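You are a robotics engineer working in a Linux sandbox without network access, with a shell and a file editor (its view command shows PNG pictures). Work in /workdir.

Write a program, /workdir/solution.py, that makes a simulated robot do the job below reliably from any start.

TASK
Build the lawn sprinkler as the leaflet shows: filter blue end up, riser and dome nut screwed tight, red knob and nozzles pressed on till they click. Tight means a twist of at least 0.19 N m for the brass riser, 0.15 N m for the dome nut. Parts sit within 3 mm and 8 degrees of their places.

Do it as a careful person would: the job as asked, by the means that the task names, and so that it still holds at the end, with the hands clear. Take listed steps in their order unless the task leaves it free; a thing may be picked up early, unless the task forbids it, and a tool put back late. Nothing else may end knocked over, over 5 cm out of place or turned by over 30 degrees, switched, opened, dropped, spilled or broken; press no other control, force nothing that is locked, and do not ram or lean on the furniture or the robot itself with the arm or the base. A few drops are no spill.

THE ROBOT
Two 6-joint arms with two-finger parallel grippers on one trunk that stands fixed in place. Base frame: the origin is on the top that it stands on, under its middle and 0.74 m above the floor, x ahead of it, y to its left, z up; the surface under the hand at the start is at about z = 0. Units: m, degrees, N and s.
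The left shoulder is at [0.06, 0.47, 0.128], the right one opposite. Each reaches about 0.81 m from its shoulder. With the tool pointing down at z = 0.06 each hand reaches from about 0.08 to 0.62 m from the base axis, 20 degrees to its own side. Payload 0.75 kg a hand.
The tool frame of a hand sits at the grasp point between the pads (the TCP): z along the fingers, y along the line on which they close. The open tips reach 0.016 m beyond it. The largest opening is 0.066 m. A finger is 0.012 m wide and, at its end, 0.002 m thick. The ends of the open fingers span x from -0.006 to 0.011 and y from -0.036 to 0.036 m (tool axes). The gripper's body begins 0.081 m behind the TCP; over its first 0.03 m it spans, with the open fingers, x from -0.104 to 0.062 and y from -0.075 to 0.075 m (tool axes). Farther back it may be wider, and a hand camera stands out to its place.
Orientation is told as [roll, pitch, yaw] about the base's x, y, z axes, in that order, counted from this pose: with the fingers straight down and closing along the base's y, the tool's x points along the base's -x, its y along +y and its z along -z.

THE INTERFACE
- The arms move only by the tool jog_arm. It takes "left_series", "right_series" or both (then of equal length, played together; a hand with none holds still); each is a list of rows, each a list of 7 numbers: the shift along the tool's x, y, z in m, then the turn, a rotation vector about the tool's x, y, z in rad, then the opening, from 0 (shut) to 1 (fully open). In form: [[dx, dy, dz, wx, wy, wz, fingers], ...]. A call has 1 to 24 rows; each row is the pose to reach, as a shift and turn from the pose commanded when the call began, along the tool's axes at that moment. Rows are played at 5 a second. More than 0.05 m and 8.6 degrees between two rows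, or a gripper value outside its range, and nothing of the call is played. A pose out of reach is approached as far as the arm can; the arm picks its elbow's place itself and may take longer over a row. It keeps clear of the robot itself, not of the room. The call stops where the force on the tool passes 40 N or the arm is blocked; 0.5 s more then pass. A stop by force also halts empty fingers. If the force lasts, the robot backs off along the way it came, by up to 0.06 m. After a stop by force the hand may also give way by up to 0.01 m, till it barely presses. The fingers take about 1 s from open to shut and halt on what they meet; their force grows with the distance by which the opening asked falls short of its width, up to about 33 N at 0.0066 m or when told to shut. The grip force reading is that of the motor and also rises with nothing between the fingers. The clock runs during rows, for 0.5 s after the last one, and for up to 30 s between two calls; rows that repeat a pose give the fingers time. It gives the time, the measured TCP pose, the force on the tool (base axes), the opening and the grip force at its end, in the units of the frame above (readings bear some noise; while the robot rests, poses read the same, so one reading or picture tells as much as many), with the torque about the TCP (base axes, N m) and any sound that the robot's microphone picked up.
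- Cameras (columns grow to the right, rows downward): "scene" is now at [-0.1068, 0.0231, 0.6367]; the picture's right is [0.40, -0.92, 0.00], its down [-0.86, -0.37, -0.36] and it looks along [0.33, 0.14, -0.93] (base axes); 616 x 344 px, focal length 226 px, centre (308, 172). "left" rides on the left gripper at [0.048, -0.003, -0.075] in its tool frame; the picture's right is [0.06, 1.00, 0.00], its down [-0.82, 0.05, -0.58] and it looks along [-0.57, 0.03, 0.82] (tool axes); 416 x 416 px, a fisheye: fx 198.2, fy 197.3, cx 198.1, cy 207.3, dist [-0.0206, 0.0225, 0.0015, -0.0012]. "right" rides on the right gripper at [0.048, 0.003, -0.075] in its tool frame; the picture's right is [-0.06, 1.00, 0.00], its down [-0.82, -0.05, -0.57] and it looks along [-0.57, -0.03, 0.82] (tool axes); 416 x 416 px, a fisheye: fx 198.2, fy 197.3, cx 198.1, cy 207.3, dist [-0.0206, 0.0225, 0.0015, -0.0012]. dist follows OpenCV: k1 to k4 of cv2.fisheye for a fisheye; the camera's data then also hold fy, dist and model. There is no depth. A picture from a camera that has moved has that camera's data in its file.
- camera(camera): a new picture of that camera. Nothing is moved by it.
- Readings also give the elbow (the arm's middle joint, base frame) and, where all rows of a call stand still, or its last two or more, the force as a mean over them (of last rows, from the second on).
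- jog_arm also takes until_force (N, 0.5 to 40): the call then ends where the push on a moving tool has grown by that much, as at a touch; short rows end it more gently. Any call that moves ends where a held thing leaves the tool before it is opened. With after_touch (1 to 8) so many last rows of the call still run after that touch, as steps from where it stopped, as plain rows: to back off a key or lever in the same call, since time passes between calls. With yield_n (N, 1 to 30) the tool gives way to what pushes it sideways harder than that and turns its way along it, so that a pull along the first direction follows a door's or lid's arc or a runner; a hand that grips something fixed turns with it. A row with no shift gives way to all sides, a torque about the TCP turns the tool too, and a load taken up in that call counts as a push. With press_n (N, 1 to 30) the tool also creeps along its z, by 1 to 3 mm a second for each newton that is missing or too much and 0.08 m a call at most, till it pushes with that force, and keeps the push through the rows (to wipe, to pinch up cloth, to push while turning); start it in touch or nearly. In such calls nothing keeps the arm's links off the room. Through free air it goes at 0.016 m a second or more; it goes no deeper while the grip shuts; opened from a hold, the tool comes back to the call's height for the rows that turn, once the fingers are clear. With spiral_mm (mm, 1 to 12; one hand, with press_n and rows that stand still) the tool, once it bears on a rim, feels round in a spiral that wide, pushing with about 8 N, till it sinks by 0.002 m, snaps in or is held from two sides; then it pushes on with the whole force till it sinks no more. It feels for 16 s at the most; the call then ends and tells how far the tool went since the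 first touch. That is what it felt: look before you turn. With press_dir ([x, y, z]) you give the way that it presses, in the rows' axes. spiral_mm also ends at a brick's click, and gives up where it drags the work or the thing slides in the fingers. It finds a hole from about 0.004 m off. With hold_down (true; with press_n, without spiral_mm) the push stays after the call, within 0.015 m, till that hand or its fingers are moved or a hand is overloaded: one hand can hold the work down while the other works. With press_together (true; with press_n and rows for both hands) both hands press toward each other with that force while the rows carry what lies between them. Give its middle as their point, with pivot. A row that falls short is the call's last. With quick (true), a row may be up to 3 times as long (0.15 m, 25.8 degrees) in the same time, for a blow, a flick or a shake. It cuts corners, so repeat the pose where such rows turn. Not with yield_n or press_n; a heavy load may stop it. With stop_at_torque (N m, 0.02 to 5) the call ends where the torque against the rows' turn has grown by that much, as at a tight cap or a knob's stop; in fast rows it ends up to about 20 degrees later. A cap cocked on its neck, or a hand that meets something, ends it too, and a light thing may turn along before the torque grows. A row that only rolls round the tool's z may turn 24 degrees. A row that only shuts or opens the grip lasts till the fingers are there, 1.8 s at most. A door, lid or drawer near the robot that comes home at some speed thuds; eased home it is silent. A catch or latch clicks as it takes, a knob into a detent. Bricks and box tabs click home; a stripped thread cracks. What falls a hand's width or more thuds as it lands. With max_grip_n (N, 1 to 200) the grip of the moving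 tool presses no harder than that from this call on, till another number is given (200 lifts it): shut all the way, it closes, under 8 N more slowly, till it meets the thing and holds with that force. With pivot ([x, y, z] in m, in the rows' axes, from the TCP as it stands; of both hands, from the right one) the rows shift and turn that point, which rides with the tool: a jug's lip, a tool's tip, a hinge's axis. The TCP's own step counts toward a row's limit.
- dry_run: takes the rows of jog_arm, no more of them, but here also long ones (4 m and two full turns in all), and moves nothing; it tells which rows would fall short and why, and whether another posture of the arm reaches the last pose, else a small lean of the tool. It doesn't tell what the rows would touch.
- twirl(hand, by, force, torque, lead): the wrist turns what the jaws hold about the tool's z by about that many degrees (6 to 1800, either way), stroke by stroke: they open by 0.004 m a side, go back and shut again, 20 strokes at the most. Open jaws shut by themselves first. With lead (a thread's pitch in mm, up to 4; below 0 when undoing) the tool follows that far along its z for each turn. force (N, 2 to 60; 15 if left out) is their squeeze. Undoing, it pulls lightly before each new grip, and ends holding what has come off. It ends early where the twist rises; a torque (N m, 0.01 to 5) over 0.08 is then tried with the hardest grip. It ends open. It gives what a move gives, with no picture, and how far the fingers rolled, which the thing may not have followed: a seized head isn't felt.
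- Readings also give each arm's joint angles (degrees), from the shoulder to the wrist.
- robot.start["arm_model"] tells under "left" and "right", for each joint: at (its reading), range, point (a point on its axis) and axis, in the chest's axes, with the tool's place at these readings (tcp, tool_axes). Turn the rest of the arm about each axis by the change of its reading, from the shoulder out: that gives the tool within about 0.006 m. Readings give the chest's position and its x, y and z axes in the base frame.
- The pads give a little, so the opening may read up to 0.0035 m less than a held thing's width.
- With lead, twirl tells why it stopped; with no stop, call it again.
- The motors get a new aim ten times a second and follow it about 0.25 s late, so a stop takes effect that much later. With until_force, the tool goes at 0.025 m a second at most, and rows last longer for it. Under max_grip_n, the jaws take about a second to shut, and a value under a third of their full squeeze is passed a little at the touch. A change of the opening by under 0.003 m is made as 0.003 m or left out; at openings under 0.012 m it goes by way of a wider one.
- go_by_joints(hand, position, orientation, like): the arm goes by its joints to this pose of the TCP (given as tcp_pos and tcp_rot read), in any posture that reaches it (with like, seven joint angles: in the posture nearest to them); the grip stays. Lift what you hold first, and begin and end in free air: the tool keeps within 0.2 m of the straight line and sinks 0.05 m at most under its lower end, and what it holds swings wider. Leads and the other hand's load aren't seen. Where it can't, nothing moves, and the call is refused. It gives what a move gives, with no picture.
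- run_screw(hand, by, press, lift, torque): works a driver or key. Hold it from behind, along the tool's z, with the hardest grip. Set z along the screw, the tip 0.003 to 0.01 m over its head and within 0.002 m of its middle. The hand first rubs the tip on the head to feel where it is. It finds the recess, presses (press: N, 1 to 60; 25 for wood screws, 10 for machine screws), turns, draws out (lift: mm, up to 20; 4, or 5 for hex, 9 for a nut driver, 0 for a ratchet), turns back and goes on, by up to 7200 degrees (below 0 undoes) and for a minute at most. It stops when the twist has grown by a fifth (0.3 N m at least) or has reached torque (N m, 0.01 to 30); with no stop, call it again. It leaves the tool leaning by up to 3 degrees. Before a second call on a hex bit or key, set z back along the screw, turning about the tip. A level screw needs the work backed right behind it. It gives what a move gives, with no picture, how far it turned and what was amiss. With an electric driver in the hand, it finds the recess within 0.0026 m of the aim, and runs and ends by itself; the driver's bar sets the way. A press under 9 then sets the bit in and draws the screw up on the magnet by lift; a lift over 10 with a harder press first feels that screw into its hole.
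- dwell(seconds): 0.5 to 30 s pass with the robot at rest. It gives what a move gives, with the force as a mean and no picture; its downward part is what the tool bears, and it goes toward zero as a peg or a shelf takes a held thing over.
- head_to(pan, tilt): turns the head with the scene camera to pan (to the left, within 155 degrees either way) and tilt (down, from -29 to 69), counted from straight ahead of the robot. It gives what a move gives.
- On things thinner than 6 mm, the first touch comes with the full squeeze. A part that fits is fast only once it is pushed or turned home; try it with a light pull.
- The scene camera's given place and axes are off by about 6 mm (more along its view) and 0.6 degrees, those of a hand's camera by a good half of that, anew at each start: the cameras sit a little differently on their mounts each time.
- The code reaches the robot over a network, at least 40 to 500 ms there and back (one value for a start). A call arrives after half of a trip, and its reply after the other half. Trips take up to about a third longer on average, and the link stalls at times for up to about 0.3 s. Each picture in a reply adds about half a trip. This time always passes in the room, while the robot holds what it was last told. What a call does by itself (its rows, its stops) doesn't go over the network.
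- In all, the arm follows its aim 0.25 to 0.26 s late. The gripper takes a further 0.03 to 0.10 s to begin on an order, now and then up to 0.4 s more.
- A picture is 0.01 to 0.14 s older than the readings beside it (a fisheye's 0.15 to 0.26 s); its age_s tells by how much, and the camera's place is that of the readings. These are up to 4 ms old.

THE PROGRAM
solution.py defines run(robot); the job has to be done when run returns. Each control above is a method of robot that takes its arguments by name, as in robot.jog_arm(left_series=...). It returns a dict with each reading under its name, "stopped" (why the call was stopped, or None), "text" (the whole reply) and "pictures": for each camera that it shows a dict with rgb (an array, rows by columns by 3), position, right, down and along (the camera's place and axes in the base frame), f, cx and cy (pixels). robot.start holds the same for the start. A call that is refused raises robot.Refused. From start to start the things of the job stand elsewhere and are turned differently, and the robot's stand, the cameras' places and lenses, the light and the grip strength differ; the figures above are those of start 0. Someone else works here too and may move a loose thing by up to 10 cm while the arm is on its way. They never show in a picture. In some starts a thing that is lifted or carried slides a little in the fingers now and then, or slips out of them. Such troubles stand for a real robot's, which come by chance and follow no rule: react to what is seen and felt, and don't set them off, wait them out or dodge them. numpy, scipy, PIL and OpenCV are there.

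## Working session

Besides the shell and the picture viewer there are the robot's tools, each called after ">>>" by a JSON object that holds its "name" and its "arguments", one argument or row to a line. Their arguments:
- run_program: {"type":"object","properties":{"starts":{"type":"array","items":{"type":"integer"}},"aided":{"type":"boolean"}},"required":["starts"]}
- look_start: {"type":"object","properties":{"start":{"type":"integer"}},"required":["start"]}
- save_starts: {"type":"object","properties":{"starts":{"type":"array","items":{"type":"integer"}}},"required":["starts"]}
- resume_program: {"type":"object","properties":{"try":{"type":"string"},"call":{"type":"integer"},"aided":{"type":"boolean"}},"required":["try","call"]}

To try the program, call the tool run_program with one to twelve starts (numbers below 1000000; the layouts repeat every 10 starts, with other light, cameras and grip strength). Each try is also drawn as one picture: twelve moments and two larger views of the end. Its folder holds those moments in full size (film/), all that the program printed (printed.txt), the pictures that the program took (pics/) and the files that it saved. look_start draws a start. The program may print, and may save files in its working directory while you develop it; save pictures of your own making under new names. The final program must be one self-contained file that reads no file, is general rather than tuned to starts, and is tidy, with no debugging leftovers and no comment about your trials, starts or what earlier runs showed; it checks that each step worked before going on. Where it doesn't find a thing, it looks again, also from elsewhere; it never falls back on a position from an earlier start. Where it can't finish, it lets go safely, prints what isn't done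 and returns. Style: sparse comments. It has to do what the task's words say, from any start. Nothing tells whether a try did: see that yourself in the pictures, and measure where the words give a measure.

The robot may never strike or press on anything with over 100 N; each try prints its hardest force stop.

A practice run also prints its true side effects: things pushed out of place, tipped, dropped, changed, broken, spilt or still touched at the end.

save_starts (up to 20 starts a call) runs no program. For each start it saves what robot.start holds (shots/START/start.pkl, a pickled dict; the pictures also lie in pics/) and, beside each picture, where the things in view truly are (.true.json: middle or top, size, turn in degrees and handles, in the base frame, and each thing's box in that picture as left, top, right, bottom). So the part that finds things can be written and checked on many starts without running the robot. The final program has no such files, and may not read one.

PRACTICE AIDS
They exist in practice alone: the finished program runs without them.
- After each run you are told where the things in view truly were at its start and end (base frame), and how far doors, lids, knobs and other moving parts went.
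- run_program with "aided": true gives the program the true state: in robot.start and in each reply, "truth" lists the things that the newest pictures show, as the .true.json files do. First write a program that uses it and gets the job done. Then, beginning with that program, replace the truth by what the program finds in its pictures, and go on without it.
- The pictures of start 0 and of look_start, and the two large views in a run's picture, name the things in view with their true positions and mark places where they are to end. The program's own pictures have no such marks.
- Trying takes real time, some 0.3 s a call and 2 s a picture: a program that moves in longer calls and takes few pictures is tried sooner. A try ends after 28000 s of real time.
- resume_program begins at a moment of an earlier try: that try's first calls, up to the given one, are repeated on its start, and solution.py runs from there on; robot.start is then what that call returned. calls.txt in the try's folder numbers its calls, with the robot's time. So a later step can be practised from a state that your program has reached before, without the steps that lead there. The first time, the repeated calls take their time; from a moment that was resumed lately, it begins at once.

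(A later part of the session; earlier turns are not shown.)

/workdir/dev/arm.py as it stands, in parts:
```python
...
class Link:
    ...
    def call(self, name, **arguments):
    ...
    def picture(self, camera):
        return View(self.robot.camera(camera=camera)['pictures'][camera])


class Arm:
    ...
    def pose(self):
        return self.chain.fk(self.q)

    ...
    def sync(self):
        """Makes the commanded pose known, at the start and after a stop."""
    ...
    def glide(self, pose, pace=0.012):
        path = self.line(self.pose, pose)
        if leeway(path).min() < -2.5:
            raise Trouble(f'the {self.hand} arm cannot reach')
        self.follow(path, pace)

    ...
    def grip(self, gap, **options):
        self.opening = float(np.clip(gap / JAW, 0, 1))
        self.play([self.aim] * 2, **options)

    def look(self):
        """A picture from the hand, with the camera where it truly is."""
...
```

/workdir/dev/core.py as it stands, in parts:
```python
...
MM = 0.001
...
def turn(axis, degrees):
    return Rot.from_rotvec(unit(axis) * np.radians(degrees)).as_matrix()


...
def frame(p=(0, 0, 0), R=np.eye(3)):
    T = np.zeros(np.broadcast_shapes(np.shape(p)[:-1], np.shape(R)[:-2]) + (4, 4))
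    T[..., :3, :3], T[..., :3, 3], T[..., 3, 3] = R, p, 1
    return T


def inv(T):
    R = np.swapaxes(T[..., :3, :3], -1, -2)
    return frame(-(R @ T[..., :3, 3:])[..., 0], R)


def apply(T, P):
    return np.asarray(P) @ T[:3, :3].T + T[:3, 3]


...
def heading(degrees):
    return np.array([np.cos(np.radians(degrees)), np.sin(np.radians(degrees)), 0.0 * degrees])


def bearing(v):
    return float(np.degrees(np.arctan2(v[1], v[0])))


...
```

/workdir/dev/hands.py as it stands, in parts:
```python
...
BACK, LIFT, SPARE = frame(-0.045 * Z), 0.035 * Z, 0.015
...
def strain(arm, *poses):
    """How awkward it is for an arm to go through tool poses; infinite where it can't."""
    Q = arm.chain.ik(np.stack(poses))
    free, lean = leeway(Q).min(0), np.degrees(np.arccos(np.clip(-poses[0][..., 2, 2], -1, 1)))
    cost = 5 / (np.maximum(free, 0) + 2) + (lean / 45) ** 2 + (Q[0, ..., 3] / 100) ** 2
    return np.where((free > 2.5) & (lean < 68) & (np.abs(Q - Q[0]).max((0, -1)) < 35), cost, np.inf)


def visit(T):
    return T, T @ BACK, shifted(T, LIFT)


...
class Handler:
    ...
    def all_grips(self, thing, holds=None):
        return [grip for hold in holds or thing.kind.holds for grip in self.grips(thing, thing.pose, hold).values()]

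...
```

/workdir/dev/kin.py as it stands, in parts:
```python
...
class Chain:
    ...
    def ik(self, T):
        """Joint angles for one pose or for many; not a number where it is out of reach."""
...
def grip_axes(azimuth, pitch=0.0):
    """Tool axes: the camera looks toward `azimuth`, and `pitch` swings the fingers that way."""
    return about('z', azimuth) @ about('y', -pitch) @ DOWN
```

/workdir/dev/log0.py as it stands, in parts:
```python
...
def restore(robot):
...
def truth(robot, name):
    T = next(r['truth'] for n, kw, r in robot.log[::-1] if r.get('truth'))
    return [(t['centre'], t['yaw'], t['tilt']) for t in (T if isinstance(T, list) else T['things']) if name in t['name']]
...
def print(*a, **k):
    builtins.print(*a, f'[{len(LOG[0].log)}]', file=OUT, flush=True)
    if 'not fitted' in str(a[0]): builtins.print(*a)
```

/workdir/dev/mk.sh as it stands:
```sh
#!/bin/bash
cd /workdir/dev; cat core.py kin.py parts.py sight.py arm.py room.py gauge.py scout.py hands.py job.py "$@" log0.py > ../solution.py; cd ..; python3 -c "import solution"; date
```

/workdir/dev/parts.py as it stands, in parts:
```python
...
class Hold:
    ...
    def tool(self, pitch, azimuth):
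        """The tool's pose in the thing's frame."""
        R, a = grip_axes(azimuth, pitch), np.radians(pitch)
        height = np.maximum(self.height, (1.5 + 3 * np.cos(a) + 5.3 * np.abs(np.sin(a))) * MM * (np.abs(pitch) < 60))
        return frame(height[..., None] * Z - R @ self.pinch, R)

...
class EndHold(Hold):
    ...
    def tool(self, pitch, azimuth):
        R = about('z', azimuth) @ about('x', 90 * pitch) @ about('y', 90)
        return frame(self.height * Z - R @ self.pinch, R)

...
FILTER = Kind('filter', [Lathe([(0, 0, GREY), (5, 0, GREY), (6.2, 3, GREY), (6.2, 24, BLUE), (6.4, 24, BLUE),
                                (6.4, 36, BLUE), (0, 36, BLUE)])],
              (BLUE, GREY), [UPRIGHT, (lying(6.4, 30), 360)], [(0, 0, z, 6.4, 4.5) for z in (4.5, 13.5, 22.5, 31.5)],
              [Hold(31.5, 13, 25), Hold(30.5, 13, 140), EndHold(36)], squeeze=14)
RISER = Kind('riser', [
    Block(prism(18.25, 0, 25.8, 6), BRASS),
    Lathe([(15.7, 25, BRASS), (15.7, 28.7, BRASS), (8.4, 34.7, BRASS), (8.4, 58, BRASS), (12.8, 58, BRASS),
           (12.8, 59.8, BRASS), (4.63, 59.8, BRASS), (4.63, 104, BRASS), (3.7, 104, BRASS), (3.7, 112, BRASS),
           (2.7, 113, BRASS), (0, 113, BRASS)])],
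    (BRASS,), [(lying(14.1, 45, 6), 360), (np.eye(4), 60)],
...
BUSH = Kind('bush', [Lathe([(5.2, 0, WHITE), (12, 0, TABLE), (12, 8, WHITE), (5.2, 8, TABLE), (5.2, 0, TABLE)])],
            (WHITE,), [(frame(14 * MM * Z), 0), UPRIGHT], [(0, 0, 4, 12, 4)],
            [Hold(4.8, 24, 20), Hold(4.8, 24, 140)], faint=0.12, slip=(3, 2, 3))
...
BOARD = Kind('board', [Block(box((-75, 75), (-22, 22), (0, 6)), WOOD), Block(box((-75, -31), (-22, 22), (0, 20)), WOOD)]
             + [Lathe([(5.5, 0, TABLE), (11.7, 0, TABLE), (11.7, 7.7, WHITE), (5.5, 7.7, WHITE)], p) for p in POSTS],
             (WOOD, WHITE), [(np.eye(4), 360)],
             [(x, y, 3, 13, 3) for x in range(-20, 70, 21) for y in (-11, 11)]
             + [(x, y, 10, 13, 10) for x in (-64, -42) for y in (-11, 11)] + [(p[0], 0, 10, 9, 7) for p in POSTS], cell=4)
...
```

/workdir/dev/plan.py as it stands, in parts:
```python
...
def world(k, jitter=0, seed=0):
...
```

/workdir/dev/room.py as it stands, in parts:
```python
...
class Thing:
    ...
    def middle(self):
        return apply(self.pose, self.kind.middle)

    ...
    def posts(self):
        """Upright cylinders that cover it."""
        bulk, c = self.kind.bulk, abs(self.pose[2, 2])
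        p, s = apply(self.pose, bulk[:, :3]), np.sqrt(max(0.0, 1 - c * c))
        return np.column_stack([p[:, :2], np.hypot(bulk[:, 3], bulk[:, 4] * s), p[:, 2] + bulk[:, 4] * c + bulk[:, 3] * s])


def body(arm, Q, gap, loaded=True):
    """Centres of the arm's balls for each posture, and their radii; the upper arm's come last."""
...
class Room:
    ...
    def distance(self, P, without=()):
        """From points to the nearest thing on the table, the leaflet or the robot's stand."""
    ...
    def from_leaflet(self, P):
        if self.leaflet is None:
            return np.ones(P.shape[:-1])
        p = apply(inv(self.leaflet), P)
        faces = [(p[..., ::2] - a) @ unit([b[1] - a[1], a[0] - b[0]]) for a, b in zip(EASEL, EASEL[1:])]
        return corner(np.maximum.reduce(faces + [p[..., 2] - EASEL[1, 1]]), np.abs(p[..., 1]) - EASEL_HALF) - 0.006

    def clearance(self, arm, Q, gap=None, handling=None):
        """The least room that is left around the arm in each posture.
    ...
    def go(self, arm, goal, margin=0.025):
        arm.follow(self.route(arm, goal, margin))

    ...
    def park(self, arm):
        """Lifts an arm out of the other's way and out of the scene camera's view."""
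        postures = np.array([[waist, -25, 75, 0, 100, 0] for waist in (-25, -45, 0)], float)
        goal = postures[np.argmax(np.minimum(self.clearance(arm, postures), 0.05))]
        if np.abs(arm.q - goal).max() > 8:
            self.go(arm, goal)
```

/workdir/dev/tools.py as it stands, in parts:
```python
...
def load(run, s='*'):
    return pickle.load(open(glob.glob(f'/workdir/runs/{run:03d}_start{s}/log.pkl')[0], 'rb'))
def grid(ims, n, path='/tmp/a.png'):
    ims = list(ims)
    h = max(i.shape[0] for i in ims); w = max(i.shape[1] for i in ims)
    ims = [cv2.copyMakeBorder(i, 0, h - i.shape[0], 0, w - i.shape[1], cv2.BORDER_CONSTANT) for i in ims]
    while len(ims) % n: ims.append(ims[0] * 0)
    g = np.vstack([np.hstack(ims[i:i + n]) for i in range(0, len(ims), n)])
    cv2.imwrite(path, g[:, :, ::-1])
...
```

View /tmp/a.png

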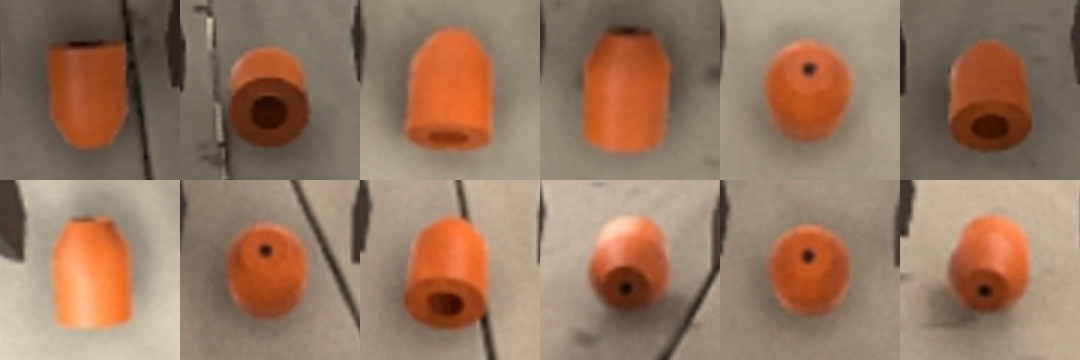

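```bash
cd /workdir/dev; export PYTHONPATH=$PYTHONPATH:.; cat > /tmp/q.py <<'E'
from tools import *
L = load(38, 28)
print(json.dumps(L[0][2]['arm_model']['right'])[:1500])
ims=[cv2.imread(f'/workdir/runs/038_start{s}/film.png')[:,:,::-1] for s in (12,26,28)]
print(ims[0].shape)
E
python3 /tmp/q.py; ls ../runs/038_start12/film; cat plan.py
```

```text
{"at": [0.09, -3.7, 0.0, 99.34, -0.09, 85.56, 0.27], "range": [[-175.0, 175.0], [-104.0, 70.0], [0.0, 0.0], [2.0, 178.0], [-175.0, 175.0], [-105.0, 126.0], [-175.0, 175.0]], "point": [[0.06, -0.47, -0.048], [0.06, -0.47, 0.0], [0.06, -0.47, 0.0], [0.1, -0.4699, 0.3033], [0.2991, -0.4696, 0.2836], [0.3986, -0.4694, 0.2738], [0.3964, -0.4696, 0.1691]], "axis": [[0.0, 0.0, 1.0], [-0.0016, 1.0, 0.0], [0.0, 0.0, 0.0], [-0.0016, 1.0, 0.0], [0.9952, 0.0016, -0.0982], [-0.0018, 1.0, -0.0017], [-0.0209, -0.0017, -0.9998]], "slides": [false, false, false, false, false, false, false], "tcp": [0.3945, -0.4698, 0.0741], "tool_axes": [[-0.9998, 0.0037, 0.0201], [0.0036, 1.0, -0.0018], [-0.0201, -0.0017, -0.9998]]}
(1000, 1280, 3)
00_0s.png
01_24s.png
02_62s.png
03_87s.png
04_130s.png
05_190s.png
06_285s.png
07_370s.png
08_520s.png
09_617s.png
10_727s.png
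11_831s.png
from tools import *
import sys, time
LAY = pickle.load(open('layouts.pkl', 'rb'))
LEAF = {0: (-0.17, -0.07, 4), 7: (-0.16, -0.07, 4), 8: (-0.24, -0.09, 10)}
def world(k, jitter=0, seed=0):
    rng = np.random.default_rng(seed); link = FakeLink([(0, 0, {})]); arms = []
    class A(Arm):
        q = None; gap = JAW
        def __init__(s, hand):
            s.hand, s.chain, s.stated, s.link, s.load, s.opening = hand, CH[hand], CH[hand], link, None, 1.0
            s.q = np.array([-25, -25, 75, 0, 100, 0.]); s.mount = frame([0.048, 0, -0.075], np.array([[0, 1, 0], [-0.82, 0, -0.57], [-0.57, 0, 0.82]]).T)
        def follow(s, path, pace=0): s.q = path[-1]
    room = Room([A('left'), A('right')]); T = []
    for t in LAY[k]:
        c, yaw, n = np.array(t['centre']), t['yaw'], t['name']; c0 = c * [1, 1, 0] + np.r_[rng.normal(size=2) * jitter, 0] * ('b' not in n.split()[-1][:1])
        if 'foot' in n: T.insert(0, Thing(FOOT, frame(c * [1, 1, 0] - 0.021 * heading(yaw), turn(Z, yaw))))
        elif 'leaflet' in n: room.leaflet = frame(c * [1, 1, 0], turn(Z, yaw - 90))
        elif 'riser' in n: T.append(Thing(RISER, frame(c0, turn(Z, yaw + 180)) @ lying(12.9, 56.5, 6)))
        elif 'nozzle' in n: T.append(Thing(NOZZLE, frame(c0, turn(Z, yaw + 180)) @ lying(8, 10.5)))
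        elif 'filter' in n: T.append(Thing(FILTER, frame(c0, turn(Z, yaw + 180)) @ (lying(6.4, 18) if t['tilt'] else np.eye(4))))
        elif 'bush' in n: T.append(Thing(BUSH, frame(c0 + 0.014 * Z)))
        else: T.append(Thing({'knob': KNOB, 'rotor': ROTOR, 'nut': NUT, 'board': BOARD}[n.split()[-1]], frame(c0, turn(Z, yaw + 180))))
    if k in LEAF: room.leaflet = place_of(LEAF[k])
    room.things = T
    return link, room
def simulate(k, jitter=0, seed=0):
    link, room = world(k, jitter, seed); job = Job(link, room, None); H = job.hands; out = []; t0 = time.time()
    def go(arm, T):
        try: room.hand_over(arm); room.go(arm, arm.chain.ik(T))
        except Trouble: out.append('NOWAY'); arm.q = arm.chain.ik(T)
    p = job.better_place()
    if p is not None: out.append(f'drag{((p - job.home)[:2] * 100).round()}'); job.foot.pose = frame(p, job.foot.pose[:3, :3])
    for thing in [t for t in room.things if t.kind in (NUT, NOZZLE)]:
        with room.as_if_built(): ok = H.all_grips(thing)
        if ok: continue
        try: g = H.easiest(thing)
        except Trouble: out.append(f'NOEARLY{(thing.middle[:2] * 100).round(1)}'); continue
        a = g.arm; T = thing.pose @ g.hold.tool(g.pitch, g.azimuth); a.gap = g.hold.width + SPARE; a.opening = 0
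        go(a, T @ BACK); a.load, a.held, a.grasp, a.q = thing, g, inv(T) @ thing.pose, a.chain.ik(shifted(T, LIFT)); a.__class__.pose = property(lambda s: s.chain.fk(s.q))
        def put(arm, pose, axes):
            T = carrying(arm, pose, axes); go(arm, shifted(T, LIFT)); thing.pose = T @ arm.grasp; arm.load = None; arm.q = arm.chain.ik(T @ BACK); out.append(f'early {a.hand[0]}{g.pitch:.0f}({g.cost:.0f})>{(thing.middle[:2] * 100).round()}' + 'up' * thing.upright)
        H.set_down = put
        with room.as_if_built(): H.put_away(a)
    for n, step in enumerate(STEPS):
        loose = [t for t in room.things if t.kind is step.kind and not t.fitted]
        thing = min(loose, key=lambda t: min([grip.cost for grip in H.all_grips(t)] + [99]))
        out.append(thing.kind.name.split()[-1][:3])
        if step.kind is NOZZLE:
            rotor = job.base(step); pose = rotor.pose; best = []
            for spin in range(0, 360, 30):
                room.move(rotor, pose @ frame(R=turn(Z, spin))); best.append(min([g.cost for g in job.fittings(step, thing).values()] + [99]) + 4 * bool(spin))
            room.move(rotor, pose @ frame(R=turn(Z, 30 * np.argmin(best))))
            if np.argmin(best): out.append('spin')
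        fit_ = job.fittings(step, thing)
        if not fit_: out.append('NOFIT')
        else:
            for _ in range(4):
                try: g, pose, axes = H.choose(thing, fit_)
                except Trouble: out.append(f'NOGRIP{(thing.middle[:2] * 100).round(1)}'); break
                a = g.arm; T = thing.pose @ g.hold.tool(g.pitch, g.azimuth); a.gap = g.hold.width + SPARE; a.opening = 0
                go(a, T @ BACK); a.load, a.held, a.grasp, a.q = thing, g, inv(T) @ thing.pose, a.chain.ik(shifted(T, LIFT))
                out.append(f'{a.hand[0].upper()}{g.pitch:.0f}' + f'({g.cost:.0f})' * bool(g.cost > 3))
                if pose is None:
                    f = fit_[a, g.pitch]; T = carrying(a, job.seat(step), grip_axes(f.azimuth, f.pitch)); go(a, job.approach(step, T)[2]); out.append(f'={f.cost / 4:.1f}'); a.load = None; a.q = a.chain.ik(job.approach(step, T)[1]); break
                T = carrying(a, pose, axes); go(a, shifted(T, LIFT)); thing.pose = T @ a.grasp; a.load = None; a.q = a.chain.ik(T @ BACK)
                out.append('>' + ('' if thing.upright else 'ly'))
            else: out.append('LOOP')
        thing.pose, thing.fitted, thing.base = job.seat(step), True, job.base(step); out.append('|')
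    print(k, f'{time.time() - t0:.0f}s', ' '.join(out), flush=True)
if __name__ == '__main__':
    for k in map(int, sys.argv[1:]): simulate(k)
```

```bash
cd /workdir; ls; ls dev | tr '\n' ' '; grep -l dry_run dev/*.py; for f in runs/0{0,1}*/calls.txt; do c=$(grep -c dry_run $f); [ $c -gt 0 ] && echo $f $c; done
```

```text
dev
pics
runs
shots
solution.py
start0
arm.py arm0.py base0.py core.py dbg.sh e1.py e10.py e11.py e12.py e13.py e2.py e3.py e4.py e5.py e6.py e7.py e8.py e9.py ed.py gauge.py hands.py hands_old.py job.py job_old.py kin.py lagv.py layouts.pkl log0.py main.py mk.sh notes.py nz.py ov.py parts.py plan.py pv.py resume.py room.py scout.py sight.py span.py state.py tools.py tr.py dev/e3.py
dev/e6.py
dev/e7.py
runs/005_start16/calls.txt 1
runs/009_start16/calls.txt 292
runs/010_start16/calls.txt 28
```

View /workdir/runs/038_start12/film/11_831s.png

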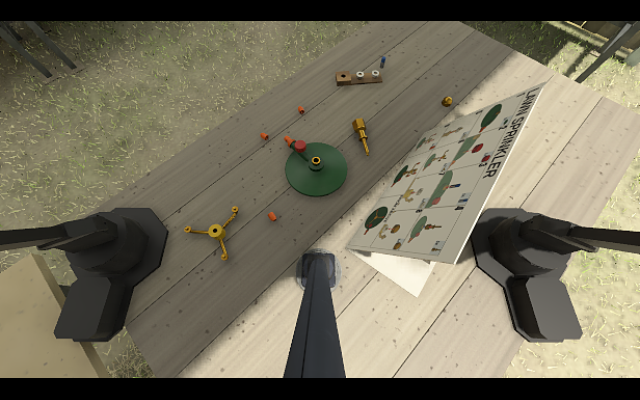

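```bash
cd /workdir/dev; cat e6.py | head -50; head -c 2500 ../runs/009_start16/printed.txt
```

```text
import re
def body(robot):
    R = A0(robot, 'right', np.zeros(6)); L = A0(robot, 'left', np.zeros(6))
    L.gbj(np.array([-10, -30, 100, 0, 90, 0.])); R.gbj(np.array([20, -10, 90, 0, 90, 0.]))
    T0 = R.ch.fk(R.qc)
    out = []
    rng = np.random.default_rng(0)
    def probe(Ta, Tb, tag, g=1):
        rows = []
        qa = R.ch.ik(Ta)
        if qa is None or R.ch.ik(Tb) is None or np.any(qa < LIMITS[:, 0]) or np.any(qa > LIMITS[:, 1]): return
        for T in [R.ch.fk(R.qc + (qa - R.qc) * t) for t in (0.33, 0.66, 1)] + [Tb]:
            D = inv(T0) @ T
            rows.append([*map(float, D[:3, 3]), *map(float, rotvec(D[:3, :3])), g])
        r = robot._r.dry_run(right_series=rows)
        out.append((tag, Ta, Tb, r['text']))
    for i in range(330):
        phi = rng.uniform(-120, 45); z = rng.choice([0.02, 0.02, 0.1, 0.2, 0.35]); Rr = grip_axes(rng.uniform(-180, 180), rng.choice([0, 0, 20, 45, -30]))
        probe(frame(0.27 * heading(phi) + z * Z, Rr), frame(z * Z - 0.02 * heading(phi), Rr), 'mast')
    for i in range(110):
        phi = rng.uniform(0, 100); z = rng.choice([0.02, 0.02, 0.1]); Rr = grip_axes(rng.uniform(-180, 180), rng.choice([0, 0, -20, 30, -30]))
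        s = np.array([0.06, -0.47, z])
        probe(frame(s + 0.33 * heading(phi), Rr), frame(s + 0.05 * heading(phi), Rr), 'self')
    pickle.dump(out, open('dry.pkl', 'wb'))
    # stiffness
    R.grip(0)
    for p, az, pitch in (((0.4, -0.2), 40, 0), ((0.5, -0.28), 30, 0), ((0.3, -0.28), 40, 0), ((0.5, -0.28), 30, 40)):
        R.to(frame([*p, 0.08], grip_axes(az, pitch)))
        R.to(frame([*p, 0.04], grip_axes(az, pitch)))
        Tc = R.ch.fk(R.qc)
        for k in range(24):
            d = Tc[:3, :3].T @ (-Z * 0.003)
            r = robot.jog_arm(right_series=[[*map(float, d), 0, 0, 0, 0]] * 2)
            Tc = shifted(Tc, -Z * 0.003)
            robot.note(tag='press', qc=R.ch.ik(Tc), p=p)
            if r['stopped'] or np.linalg.norm(r['right_wrist_force']) > 33: break
        print(p, k, r['stopped'], r['right_wrist_force'], r['right_tcp_pos'], Tc[:3, 3])
        robot.jog_arm(right_series=[[*map(float, Tc[:3, :3].T @ (Z * 0.02 * (i + 1))), 0, 0, 0, 0] for i in range(4)])
(0.4, -0.2) 15 None [-9.1, -7.8, 33.1] [0.4021, -0.1999, 0.0156] [ 0.4 -0.2 -0. ]
(0.5, -0.28) 16 None [-13.5, -6.8, 31.9] [0.5018, -0.2801, 0.0159] [ 0.5  -0.28 -0.  ]
(0.3, -0.28) 12 None [-9.3, -7.9, 36.3] [0.3028, -0.2789, 0.0155] [ 0.3  -0.28  0.01]
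(0.5, -0.28) 23 None [-3.6, -6.2, 22.3] [0.518, -0.2867, -0.001] [ 0.5  -0.28 -0.02]
```

```bash
cd /workdir/dev; cat e3.py | head -40; head -c 3000 ../runs/005_start16/printed.txt; echo; cat e7.py | head -30;  head -c 2500 ../runs/010_start16/printed.txt; python3 - <<'E'
import pickle, collections, re
out = pickle.load(open('/workdir/runs/009_start16/dry.pkl','rb'))
c = collections.Counter(re.sub(r'[-\d.]+','#',t[3])[:260] for t in out)
for k,v in c.most_common(6): print(v,k)
E
```

```text
def run(robot):
    robot = Log(robot)
    try: body(robot)
    finally: robot.save()
def body(robot):
    L = Arm(robot, 'left')
    R = rpy2R([0, 0, -60])
    p0 = np.array([0.191, 0.141, 0.09])
    def show(tag):
        p, Rr = pose(L.r, 'left')
        robot.note(p=L.p.copy(), R=L.R.copy())
        print(tag, 'cmd', ((L.p - p0) * 1000).round(1), 'read', ((p - p0) * 1000).round(1), 'rot', np.degrees(Rot.from_matrix(Rr @ L.R.T).as_rotvec()).round(1), L.r['left_joint angles'], L.r['left_wrist_force'], L.r['time_s'])
    L.go(p0, R); show('arrive')
    L.r = robot.dwell(seconds=2); show('dwell')
    L.r = robot.dwell(seconds=5); show('dwell')
    for ax in np.eye(3):
        for d in [1, 2, 3, 4, 6, 8, 10, 9, 8, 7, 6, 4, 2, 0, -2, 0]:
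            L.go(p0 + ax * d / 1000, R); show('step')
        L.r = robot.dwell(seconds=2); show('dwell')
    print(robot.dry_run(left_series=[[0.3, 0, 0, 0, 0, 0, 1], [0.0, 0.5, 0, 0, 0, 0, 1]])['text'])
    for az in [-150, -60, 30]:
        for pitch in [0, -25, 25]:
            R = rpy2R([0, pitch, az])
            L.go(np.array([0.207, 0.155, 0.09]), R); show('view')
            robot.dwell(seconds=0.5)
            robot.camera(camera='left')
arrive cmd [0. 0. 0.] read [ 2.6  6.1 -0.6] rot [ 0.4 -0.6  0.7] [67.9, 4.3, 0.0, 112.2, -0.8, 63.8, 8.9] [-1.1, 1.3, 0.9] 2.7
dwell cmd [0. 0. 0.] read [ 2.8  5.5 -1.4] rot [ 0.4 -0.7  0.6] [67.9, 4.4, 0.0, 112.2, -0.8, 63.6, 8.9] [-1.3, 1.4, 0.3] 5.5
dwell cmd [0. 0. 0.] read [ 2.8  5.1 -1.5] rot [ 0.4 -0.7  0.5] [68.0, 4.4, 0.0, 112.1, -0.9, 63.6, 8.8] [0.2, 1.6, 0.7] 11.2
step cmd [1. 0. 0.] read [ 2.7  5.  -1.9] rot [ 0.5 -0.6  0.5] [68.0, 4.5, 0.0, 112.1, -0.9, 63.6, 8.8] [-2.1, 2.5, -0.8] 12.2
step cmd [2. 0. 0.] read [ 3.  5. -2.] rot [ 0.5 -0.6  0.3] [68.0, 4.6, 0.0, 112.1, -0.9, 63.6, 8.6] [-0.4, 2.7, 0.6] 13.2
step cmd [3. 0. 0.] read [ 3.   4.5 -2.3] rot [ 0.6 -0.6  0.2] [68.0, 4.8, 0.0, 111.9, -0.9, 63.7, 8.5] [-2.1, 2.9, 0.5] 14.2
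step cmd [4. 0. 0.] read [ 3.1  4.3 -2.2] rot [ 0.6 -0.6  0.2] [68.0, 4.8, 0.0, 111.8, -0.9, 63.7, 8.5] [-1.9, 2.6, -1.0] 15.2
step cmd [6. 0. 0.] read [ 3.9  4.  -2.6] rot [ 0.6 -0.6 -0. ] [67.8, 4.9, 0.0, 111.7, -0.9, 63.8, 8.2] [-2.2, 3.0, 0.4] 16.3
step cmd [8. 0. 0.] read [ 6.2  3.4 -2.6] rot [ 0.7 -0.5 -0. ] [67.6, 5.2, 0.0, 111.4, -0.9, 63.9, 7.9] [-1.9, 3.4, -0.3] 17.3
step cmd [10.  0.  0.] read [ 8.4  3.6 -2. ] rot [ 0.7 -0.5 -0.1] [67.3, 5.2, 0.0, 111.3, -0.9, 64.0, 7.6] [-1.8, 3.8, -0.2] 18.3
step cmd [9. 0. 0.] read [ 8.6  3.5 -1.9] rot [ 0.7 -0.5 -0.1] [67.3, 5.2, 0.0, 111.2, -0.9, 64.0, 7.5] [-0.9, 3.0, -1.3] 19.3
step cmd [8. 0. 0.] read [ 8.7  3.5 -1.7] rot [ 0.7 -0.5 -0. ] [67.2, 5.2, 0.0, 111.2, -0.9, 64.0, 7.5] [-1.8, 2.2, -1.3] 20.3
step cmd [7. 0. 0.] read [ 8.7  3.4 -1.6] rot [ 0.7 -0.5 -0. ] [67.2, 5.3, 0.0, 111.2, -0.9, 64.0, 7.5] [-1.3, 2.6, -0.5] 21.3
step cmd [6. 0. 0.] read [ 8.8  3.3 -1.5] rot [ 0.7 -0.5 -0. ] [67.2, 5.3, 0.0, 111.1, -0.9, 64.0, 7.6] [0.1, 1.5, 0.3] 22.3
step cmd [4. 0. 0.] read [ 7.7  3.  -1.8] rot [ 0.6 -0.6  0.1] [67.4, 5.2, 0.0, 111.1, -0.9, 64.0, 7.9] [1.5, -1.1, -0.4] 23.3
step cmd [2. 0. 0.] read [ 6.1  2.5 -1.7] rot [ 0.6 -0.6  0.2] [67.7, 5.2, 0.0, 111.1, -0.9, 64.0, 8.2] [1.1, -0.4, 0.3] 24.3
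step cmd [0. 0. 0.] read [ 4.6  1.8 -1.8] rot [ 0.6 -0.6  0.2] [67.9, 5.2, 0.0, 111.2, -0.9, 63.9, 8.4] [1.0, -2.2, 1.4] 25.3
step cmd [-2.  0.  0.] read [ 2.9  1.3 -2. ] rot [ 0.6 -0.6  0.1] [68.2, 5.2, 0.0, 111.2, -0.9, 63.9, 8.7] [0.8, -2.1, 1.1] 26.3
step cmd [0. 0. 0.] read [ 2.7  1.6 -2.4] rot [ 0.6 -0.7  0.1] [68.2, 5.2, 0.0, 111.3, -0.9, 63.9, 8.7] [-0.1, -0.1, -0.7] 27.3
dwell cmd [0. 0. 0.] read [ 2.6  1.7 -2.4] rot [ 0.6 -0.7  0.1] [68.2, 5.2, 0.0, 111.3, -0.9, 63.9, 8.7] [-0.1, -1.5, 0.0] 30.1
step cmd [0. 1. 0.] read [ 2.6  1.7 -2.4] rot [ 0.6 -0.7  0.1] [68.2, 5.2, 0.0, 111.3, -0.9, 63.9, 8.7] [0.1, -0.4, 0.5] 31.1
step cmd [0. 2. 0.] read [ 2.6  1.8 -2.4] rot [ 0.7 -0.6  0.1] [68.2, 5.2, 0.0, 111.3, -0.9, 63.9, 8.7] [1.2, -2.2, 0.3] 32.1
step cmd [0. 3. 0.] read [ 2.1  3.3 -3.6] rot [ 0.9 -0.5  0.1] [68.2, 5.2, 0.0, 111.6, -0.9, 63.9, 8.7] [0.1, -3.6, 0.0] 33.1
step cmd [0. 4. 0.] read [ 1.8  4.1 -4.2] rot [ 1.  -0.5  0.1] [68.2, 5.1, 0.0, 111.8, 
def body(robot):
    A = {h: A0(robot, h, np.zeros(6)) for h in CH}
    for a in A.values(): a.gbj(np.array([0, -30, 100, 0, 90, 0.]))
    for h, a in A.items():
        T0 = a.ch.fk(a.qc)
        for q23 in ((-30, 100, 90), (-60, 120, 60), (0, 110, 70), (-10, 60, 90), (-20, 140, 60), (20, 80, 80), (-80, 140, 90)):
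            for sgn in (1, -1):
                Q = [[0, q23[0], q23[1], 0, q23[2], 0]] + [[sgn * k, q23[0], q23[1], 0, q23[2], 0] for k in (20, 40, 60, 70, 74, 76, 78, 80, 84, 88, 92, 96, 100, 110, 120, 140)]
                rows = [[*map(float, D[:3, 3]), *map(float, rotvec(D[:3, :3])), 1] for D in [inv(T0) @ a.ch.fk(np.array(q, float)) for q in Q]]
                print(h, q23, sgn, robot.dry_run(**{h + '_series': rows})['text'][20:200])
    a = A['right']
    for q1 in (76, 80, 90, 100):
        try:
            a.gbj(np.array([q1, -30, 120, 0, 90, 0.])); print(q1, a.r['right_joint angles'])
        except robot.Refused as e: print(q1, e)
left (-30, 100, 90) 1  short: row 8, 9, 10, 11, 12, 13, 14, 15, 16, 17 (row 8: the arm would meet the robot's body; short by 0.006 m and 1.0 degrees; no clear posture reaches the last pose from here)
left (-30, 100, 90) -1  short: row 5, 6, 7, 8, 9, 10, 11, 12, 13, 14, 15, 16, 17 (row 5: the arm would meet the robot's body; short by 0.02 m and 4.0 degrees; no clear posture reaches the last pose from 
left (-60, 120, 60) 1  short: row 7, 8, 9, 10, 11, 12, 13, 14, 15, 16, 17 (row 7: the arm would meet the robot's body; short by 0.009 m and 3.0 degrees; no clear posture reaches the last pose from here;
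left (-60, 120, 60) -1  short: row 5, 6, 7, 8, 9, 10, 11, 12, 13, 14, 15, 16, 17 (row 5: the arm would meet the robot's body; short by 0.024 m and 7.0 degrees; no clear posture reaches the last pose from
left (0, 110, 70) 1  short: row 8, 9, 10, 11, 12, 13, 14, 15, 16, 17 (row 8: the arm would meet the robot's body; short by 0.009 m and 1.0 degrees; no clear posture reaches the last pose from here)
left (0, 110, 70) -1  short: row 5, 6, 7, 8, 9, 10, 11, 12, 13, 14, 15, 16, 17 (row 5: the arm would meet the robot's body; short by 0.028 m and 5.0 degrees; no clear posture reaches the last pose from
left (-10, 60, 90) 1  short: row 8, 9, 10, 11, 12, 13, 14, 15, 16, 17 (row 8: the arm would meet the robot's body; short by 0.01 m and 2.0 degrees; no clear posture reaches the last pose from here; it 
left (-10, 60, 90) -1  short: row 5, 6, 7, 8, 9, 10, 11, 12, 13, 14, 15, 16, 17 (row 5: the arm would meet the robot's body; short by 0.03 m and 5.0 degrees; no clear posture reaches the last pose from 
left (-20, 140, 60) 1  short: row 8, 9, 10, 11, 12, 13, 14, 15, 16, 17 (row 8: the arm would meet the robot's body; short by 0.005 m and 1.0 degrees; no clear posture reaches the last pose from here)
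left (-20, 140, 60) -1  short: row 5, 6, 7, 8, 9, 10, 11, 12, 13, 14, 15, 16, 17 (row 5: the arm would meet the robot's body; short by 0.02 m and 5.0 degrees; no clear posture reaches the last pose from 
left (20, 80, 80) 1  short: row 8, 9, 10, 11, 12, 13, 14, 15, 16, 17 (row 8: the arm would meet the robot's body; short by 0.011 m and 1.0 degrees; no clear posture reaches the last pose from here)
left (20, 80, 80) -1  short: row 5, 6, 7, 8, 9, 10, 11, 12, 13, 14, 15, 16, 17 (row 5: the arm would meet the robot's body; short by 0.035 m and 4.0 degrees; no clear posture reaches the last pose from
left (-80, 140, 90) 1  short: row 10, 11, 12, 13, 14, 15, 16, 17 (row 10: the ar170 right hand would fall short: row # (row #: the arm would meet the robot's body; short by # m and # degrees; no clear posture reaches the last pose from here)
53 right hand would fall short: row #, # (row #: the arm would meet the robot's body; short by # m and # degrees; no clear posture reaches the last pose from here)
52 right hand would fall short: row #, #, # (row #: the arm would meet the robot's body; short by # m and # degrees; no clear posture reaches the last pose from here)
15 right hand would fall short: row #, # (row #: joint # at its end (# is at the shoulder); short by # m and # degrees; no clear posture reaches the last pose from here)
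1 right hand would fall short: row #, # (row #: the arm is stretched; short by # m and # degrees; no clear posture reaches the last pose from here)
1 right hand would fall short: row # (row #: joint # at its end (# is at the shoulder); short by # m and # degrees; no clear posture reaches the last pose from here)
```

```bash
cd /workdir/dev; export PYTHONPATH=$PYTHONPATH:.; cat > why.py <<'E'
from tools import *
def why(room, job, thing):
    H = job.hands
    print(thing.kind.name, thing.middle.round(3), thing.pose[:3,2].round(2), 'leaflet', room.leaflet[:2,3].round(3), round(bearing(room.leaflet[:3,0])), len(H.all_grips(thing)))
    for hold in thing.kind.holds:
      for arm in room.arms:
        out = []
        for p in hold.pitches:
            for az in hold.azimuths:
                T = thing.pose @ hold.tool(np.array(p), np.array(az)); V = visit(T[None])
                c = strain(arm, *V)[0]
                if np.isfinite(c):
                    Q = arm.chain.ik(np.concatenate(V[:2])); P, r = body(arm, Q, hold.width + SPARE, False)
                    leaf = (room.from_leaflet(P) - r).min(); keep = room.leaflet; room.leaflet = None
                    rest = room.clearance(arm, Q, hold.width + SPARE, thing).min(); room.leaflet = keep
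                    out.append((min(leaf, rest), int(p), int(az), round(c, 1), round(leaf * 1000), round(rest * 1000), int((room.from_leaflet(P) - r).min(0).argmin()), Q[0].round().astype(int).tolist()))
        out.sort(key=lambda o: -o[0])
        print(' ', type(hold).__name__, arm.hand, len(out), *[o[1:] for o in out[:3]], sep=' ')
if __name__ == '__main__':
    for s, k in ((12, FILTER), (26, RISER)):
        room, job = world(load(38, s), None)
        why(room, job, next(t for t in room.things if t.kind is k))
    room, job = world(load(38, 26), 'surveyed'); why(room, job, next(t for t in room.things if t.kind is RISER))
E
python3 why.py; python3 plan.py 2 6
```

```text
filter [ 0.68 -0.2   0.02] [-0.  0.  1.] leaflet [ 0.18 -0.26] 55 0
  Hold left 0
  Hold right 69 (-45, 190, np.float64(1.6), 1, 12, 50, [27, 45, 69, -29, 25, -141]) (45, 10, np.float64(1.5), 0, 15, 50, [27, 45, 68, -28, 26, 38]) (45, 20, np.float64(1.8), 0, 14, 52, [24, 44, 69, -8, 21, 11])
  EndHold left 0
  EndHold right 0
riser [0.14 0.34 0.01] [ 0.99 -0.08 -0.1 ] leaflet [0.53 0.08] 120 0
  Hold left 31 (-70, 210, np.float64(1.1), 198, 1, 33, [62, 5, 137, 6, 76, -122]) (70, 30, np.float64(1.1), 194, 1, 36, [61, 6, 137, 6, 76, 57]) (-55, 210, np.float64(1.5), 176, 1, 33, [53, 13, 134, 12, 82, -131])
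  Hold right 0
riser [0.14 0.34 0.01] [ 0.99 -0.08 -0.1 ] leaflet [0.53 0.08] 120 0
  Hold left 31 (-70, 210, np.float64(1.1), 198, 1, 33, [62, 5, 137, 6, 76, -122]) (70, 30, np.float64(1.1), 194, 1, 36, [61, 6, 137, 6, 76, 57]) (-55, 210, np.float64(1.5), 176, 1, 33, [53, 13, 134, 12, 82, -131])
  Hold right 0
2 38s kno R-17 =0.8 | fil R45(3) > R-5 =1.1 | ris R90 >ly R55 > R0 =0.7 | bus R35 > R-10 =0.9 | rot L-10 =0.6 | bus R40 > R-10 =1.3 | nut R0 =0.8 | noz L-45 > L-5 =0.7 | noz L-90 >ly L-45 > L-5 =0.8 | noz L-110 >ly R-45 > R-5 =0.8 |
6 19s early l-45(3)>[28. 31.]up early l1(5)>[24. 38.] kno L-17 =0.9 | fil L-5 =1.0 | ris L-90 >ly L-45 > L0 =0.7 | bus L-10 =0.9 | rot R-40 > L-10 =0.6 | bus L-10 =1.2 | nut L-17 > L0 =0.8 | noz L-5 =0.6 | noz L55 > L-10 =0.8 | noz R1(4) >ly R45 > L-17 =1.0 |
```

```bash
cd /workdir/dev; cat resume.py; cat e11.py span.py; cat ed.py; python3 - <<'E'
import json,glob
for f in sorted(glob.glob('/workdir/shots/12/pics/*true.json'))[:3]:
    d=json.load(open(f)); d=d if isinstance(d,list) else d['things']
    for t in d:
        if 'leaf' in t['name'] or 'board' in t['name']: print(t)
E
```

```text
"""usage: resume.py run start name  -> writes /workdir/dev/state.py and prints the call number"""
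from tools import *
import sys, base64, zlib
L = load(int(sys.argv[1]), sys.argv[2]); st = dict(state(L, sys.argv[3] if len(sys.argv) > 3 else None))
def plain(v):
    if isinstance(v, np.ndarray): return ('np', v.tolist())
    if isinstance(v, np.generic): return v.item()
    if isinstance(v, dict): return {k: plain(x) for k, x in v.items()}
    if isinstance(v, (list, tuple)): return [plain(x) for x in v]
    return v
open('/workdir/dev/state.py', 'w').write('STATE = ' + repr(plain(st)) + '\n')
print('resume', glob.glob(f'/workdir/runs/{int(sys.argv[1]):03d}_start{sys.argv[2]}')[0], 'call', st['call'], st['name'])
def main(robot):
    link, room, scout, more = restore(robot)
    job = Job(link, room, scout)
    for k, step in enumerate(STEPS):
        if FIRST <= k <= LAST:
            job.do(step)
            snapshot(robot, room, f'step{k}')
FIRST, LAST = 7, 9
def sub(f, a, b, n=1):
    s = open(f).read(); assert a in s, (f, a); open(f, 'w').write(s.replace(a, b, n))
def between(f, a, b, new):
    """replaces from the start of a up to the start of b"""
    s = open(f).read(); i = s.index(a); j = s.index(b, i + 1) if b else len(s); open(f, 'w').write(s[:i] + new + s[j:])
{'name': 'parts board', 'centre': [0.622, -0.13, 0.01], 'size': [0.15, 0.044, 0.02], 'yaw': 96.0, 'tilt': 0, 'foot_top_z': [0.0, 0.02], 'box': [104, 255, 126, 279]}
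{'name': 'leaflet', 'centre': [0.176, -0.263, 0.133], 'size': [0.42, 0.193, 0.265], 'yaw': 144.0, 'tilt': 0, 'foot_top_z': [0.0, 0.265], 'box': [-29, 10, 56, 205]}
{'name': 'parts board', 'centre': [0.622, -0.13, 0.01], 'size': [0.15, 0.044, 0.02], 'yaw': 96.0, 'tilt': 0, 'foot_top_z': [0.0, 0.02]}
{'name': 'leaflet', 'centre': [0.176, -0.263, 0.133], 'size': [0.42, 0.193, 0.265], 'yaw': 144.0, 'tilt': 0, 'foot_top_z': [0.0, 0.265], 'box': [297, 1, 424, 172]}
{'name': 'parts board', 'centre': [0.622, -0.13, 0.01], 'size': [0.15, 0.044, 0.02], 'yaw': 96.0, 'tilt': 0, 'foot_top_z': [0.0, 0.02], 'box': [280, 63, 325, 81]}
{'name': 'leaflet', 'centre': [0.176, -0.263, 0.133], 'size': [0.42, 0.193, 0.265], 'yaw': 144.0, 'tilt': 0, 'foot_top_z': [0.0, 0.265], 'box': [315, 54, 465, 267]}
```

```bash
cd /workdir/dev; export PYTHONPATH=$PYTHONPATH:.; python3 resume.py 38 12 surveyed; cat > e14.py <<'E'
def main(robot):
    link, room, scout, more = restore(robot)
    link.reading = robot.start
    for a in room.arms: a.sync()
    for a in room.arms: room.park(a)
    arm = room.arms[1]; Lf = room.leaflet
    link.call('head_to', pan=-50, tilt=60)
    def tell(tag):
        link.picture('scene'); r = link.reading
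        builtins.print(tag, (apply(inv(Lf), arm.pose[:3, 3]) / MM).round(), r['right_wrist_force'], round(arm.gap, 4), truth(robot, 'leaflet'))
    T = Lf @ frame([-0.058, -0.13, 0.268 + 0.05], grip_axes(-90.0))
    room.go(arm, arm.chain.ik(T)); arm.look(); tell('over')
    arm.grip(0)
    for k in range(4):
        try: arm.glide(Lf @ frame([0.0, -0.13, 0.268 + 0.05], grip_axes(-90.0))); arm.glide(Lf @ frame([0.0, -0.13, 0.245], grip_axes(-90.0))); break
        except Halt as h: builtins.print(h)
    arm.look(); tell('front')
    for x in np.arange(-0.02, -0.085, -0.008):
        arm.glide(Lf @ frame([x, -0.13, 0.245], grip_axes(-90.0)), 0.004); tell('push')
        if np.linalg.norm(link.reading['right_wrist_force']) > 14: break
    arm.look()
    arm.glide(Lf @ frame([0.0, -0.13, 0.245], grip_axes(-90.0))); tell('back')
E
./mk.sh state.py e14.py
```

```text
resume /workdir/runs/038_start12 call 175 surveyed
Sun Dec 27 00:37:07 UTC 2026
```

>>> {"name": "run_program", "arguments": {
  "starts": [12],
  "aided": true
}}

```text
start 12: the program ran to its end; ended at 40 s after 34 calls; force stops 0; side effects: none; picture: runs/039_start12/film.png
truly, at the start (base frame, m): sprinkler foot middle [0.296, 0.021, 0.023], turned 43.0 degrees; water filter middle [0.681, -0.21, 0.018], turned -162.0 degrees; nylon bush middle [0.628, -0.181, 0.018], turned 96.0 degrees; nylon bush middle [0.623, -0.132, 0.018], turned 96.0 degrees; sprinkler rotor middle [0.11, 0.235, 0.016], turned -124.0 degrees; brass riser middle [0.376, -0.125, 0.013], turned -168.0 degrees; spray nozzle middle [0.486, 0.055, 0.008], turned -156.0 degrees; spray nozzle middle [0.387, 0.159, 0.008], turned -126.0 degrees; spray nozzle middle [0.138, 0.115, 0.008], turned 35.0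 degrees; dome nut middle [0.52, -0.396, 0.012], turned -43.0 degrees; flow knob middle [0.461, -0.275, 0.008], turned 24.0 degrees; parts board middle [0.622, -0.13, 0.01], turned 96.0 degrees; leaflet middle [0.176, -0.263, 0.133], turned 144.0 degrees
truly, at the end (base frame, m): sprinkler foot middle [0.296, 0.021, 0.023], turned 43.0 degrees; water filter middle [0.681, -0.21, 0.018], turned -162.0 degrees; nylon bush middle [0.628, -0.181, 0.018], turned 96.0 degrees; nylon bush middle [0.623, -0.132, 0.018], turned 96.0 degrees; sprinkler rotor middle [0.11, 0.235, 0.016], turned -124.0 degrees; brass riser middle [0.376, -0.125, 0.013], turned 175.0 degrees; spray nozzle middle [0.486, 0.055, 0.008], turned -156.0 degrees; spray nozzle middle [0.387, 0.159, 0.008], turned -126.0 degrees; spray nozzle middle [0.138, 0.115, 0.008], turned 35.0 degrees; dome nut middle [0.52, -0.396, 0.012], turned -43.0 degrees; flow knob middle [0.461, -0.275, 0.008], turned 24.0 degrees; leaflet middle [0.164, -0.292, 0.133], turned 137.0 degrees
over [ -57. -131.  317.] [0.7, 1.4, 1.8] 0.066 [([0.176, -0.263, 0.133], 144.0, 0)]
front [   0. -130.  245.] [2.6, 0.5, 1.7] 0.0 [([0.176, -0.263, 0.133], 144.0, 0)]
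push [ -19. -129.  246.] [2.1, 1.3, 1.2] 0.0 [([0.176, -0.263, 0.133], 144.0, 0)]
push [ -28. -130.  246.] [2.0, 2.2, 1.3] 0.0 [([0.176, -0.263, 0.133], 144.0, 0)]
push [ -35. -129.  246.] [1.9, 2.1, 1.5] 0.0 [([0.176, -0.263, 0.133], 144.0, 0)]
push [ -42. -129.  247.] [3.3, 3.6, 2.6] 0.0 [([0.175, -0.266, 0.133], 144.0, 0)]
push [ -50. -129.  247.] [2.0, 2.0, 3.9] 0.0 [([0.173, -0.271, 0.133], 142.0, 0)]
push [ -59. -130.  246.] [2.6, 3.0, 3.1] 0.0 [([0.171, -0.276, 0.133], 141.0, 0)]
push [ -66. -129.  247.] [2.5, 1.8, 2.9] 0.0 [([0.169, -0.281, 0.133], 140.0, 0)]
push [ -76. -130.  247.] [2.3, 2.3, 4.1] 0.0 [([0.167, -0.287, 0.133], 138.0, 0)]
push [ -83. -129.  246.] [3.8, 2.8, 3.2] 0.0 [([0.164, -0.292, 0.133], 137.0, 0)]
back [  -0. -130.  244.] [-3.2, -2.5, -2.6] 0.0 [([0.164, -0.292, 0.133], 137.0, 0)]
```

```bash
cd /workdir/dev; export PYTHONPATH=$PYTHONPATH:.; cat > mc.py <<'E'
from plan import *
import collections
def best(room, thing, fine, skews=(0,), lee=2.5):
    out = -1
    for hold in thing.kind.holds:
        pit = hold.pitches if not fine or isinstance(hold, EndHold) else np.arange(-hold.pitches.max(), hold.pitches.max() + 1, 2.5)
        az = hold.azimuths if not fine or not isinstance(hold, EndHold) else np.arange(0, 360, 2.5)
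        p, a = np.meshgrid(pit, az, indexing='ij')
        for sk in skews if not thing.upright else (0,):
            m = thing.middle; pose = frame(m, turn(Z, sk)) @ frame(-m) @ thing.pose
            V = visit(pose @ hold.tool(p, a))
            for arm in room.arms:
                ok = np.isfinite(strain(arm, *V))
                if ok.any():
                    c = np.min([room.clearance(arm, arm.chain.ik(T[ok]), hold.width + SPARE, thing) for T in V[:2]], 0)
                    out = max(out, c.max())
    return out
rng = np.random.default_rng(1); tot = collections.Counter()
for k in range(10):
    link, room = world(k); row = collections.Counter()
    for thing in room.things[1:]:
        if thing.kind in (BUSH, BOARD): continue
        home = thing.pose
        for n in range(5):
            m = apply(home, thing.kind.middle) * [1, 1, 0]
            thing.pose = frame(m + rng.uniform(0.04, 0.1) * heading(rng.uniform(0, 360)), turn(Z, rng.uniform(-20, 20))) @ frame(-m) @ home
            P = thing.posts()
            if (room.distance(np.column_stack([P[:, :2], 0 * P[:, 0]]), [thing]) - P[:, 2]).min() < 0.01: continue
            a = best(room, thing, False); tag = 'ok'
            if a < 0.003:
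                tag = 'soft'
                if a < -0.003:
                    tag = 'fine'
                    if best(room, thing, True) < -0.003:
                        tag = 'skew'
                        if best(room, thing, True, (-20, -10, 10, 20)) < -0.003:
                            keep, room.leaflet = room.leaflet, None
                            tag = 'leaf' if best(room, thing, True, (-20, 0, 20)) > 0 else 'none'; room.leaflet = keep
                print(k, thing.kind.name, thing.middle[:2].round(2), tag, end='; ')
            tot[tag] += 1
        thing.pose = home
print(tot)
E
time python3 mc.py
```

```text
1 riser [0.61 0.1 ] leaf; 2 filter [ 0.68 -0.13] leaf; 2 filter [ 0.73 -0.18] leaf; 3 nozzle [-0.    0.26] soft; 5 nozzle [0.04 0.3 ] soft; 5 dome nut [ 0.65 -0.07] leaf; 5 dome nut [ 0.59 -0.07] leaf; 5 dome nut [ 0.69 -0.17] leaf; 6 rotor [-0.02 -0.16] none; 6 rotor [-0.02 -0.23] none; 6 rotor [-0.01 -0.2 ] none; 6 nozzle [-0.05  0.26] skew; 6 nozzle [0.01 0.12] soft; 6 nozzle [-0.07  0.24] none; 6 nozzle [0.05 0.27] soft; 7 riser [ 0.04 -0.16] skew; 8 filter [-0.02 -0.07] none; 8 rotor [-0.06  0.3 ] none; 8 rotor [-0.04  0.23] none; 8 nozzle [0.02 0.21] soft; 8 red knob [-0.05 -0.29] none; 9 nozzle [0.65 0.17] soft; 9 nozzle [0.63 0.01] fine; 9 nozzle [0.63 0.11] leaf; 9 nozzle [0.7  0.06] none; 9 nozzle [0.6 0.1] soft; 9 nozzle [0.64 0.04] leaf; Counter({'ok': 270, 'none': 9, 'leaf': 8, 'soft': 7, 'skew': 2, 'fine': 1})
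real	0m9.959s
user	0m9.705s
sys	0m0.431s
```

```bash
cd /workdir/dev; export PYTHONPATH=$PYTHONPATH:.; cat > /tmp/q.py <<'E'
from tools import *
L = load(39, 12)
ims = [r['pictures']['right']['rgb'][::-1, ::-1] for n, kw, r in L if n == 'camera' and kw['camera'] == 'right']
L = load(38, 12)
ims2 = [r['pictures']['right']['rgb'][::-1, ::-1] for n, kw, r in L[:60] if n == 'camera' and kw['camera'] == 'right']
grid(ims[:3] + ims2[:3], 3)
E
python3 /tmp/q.py
```

```text
(no output)
```

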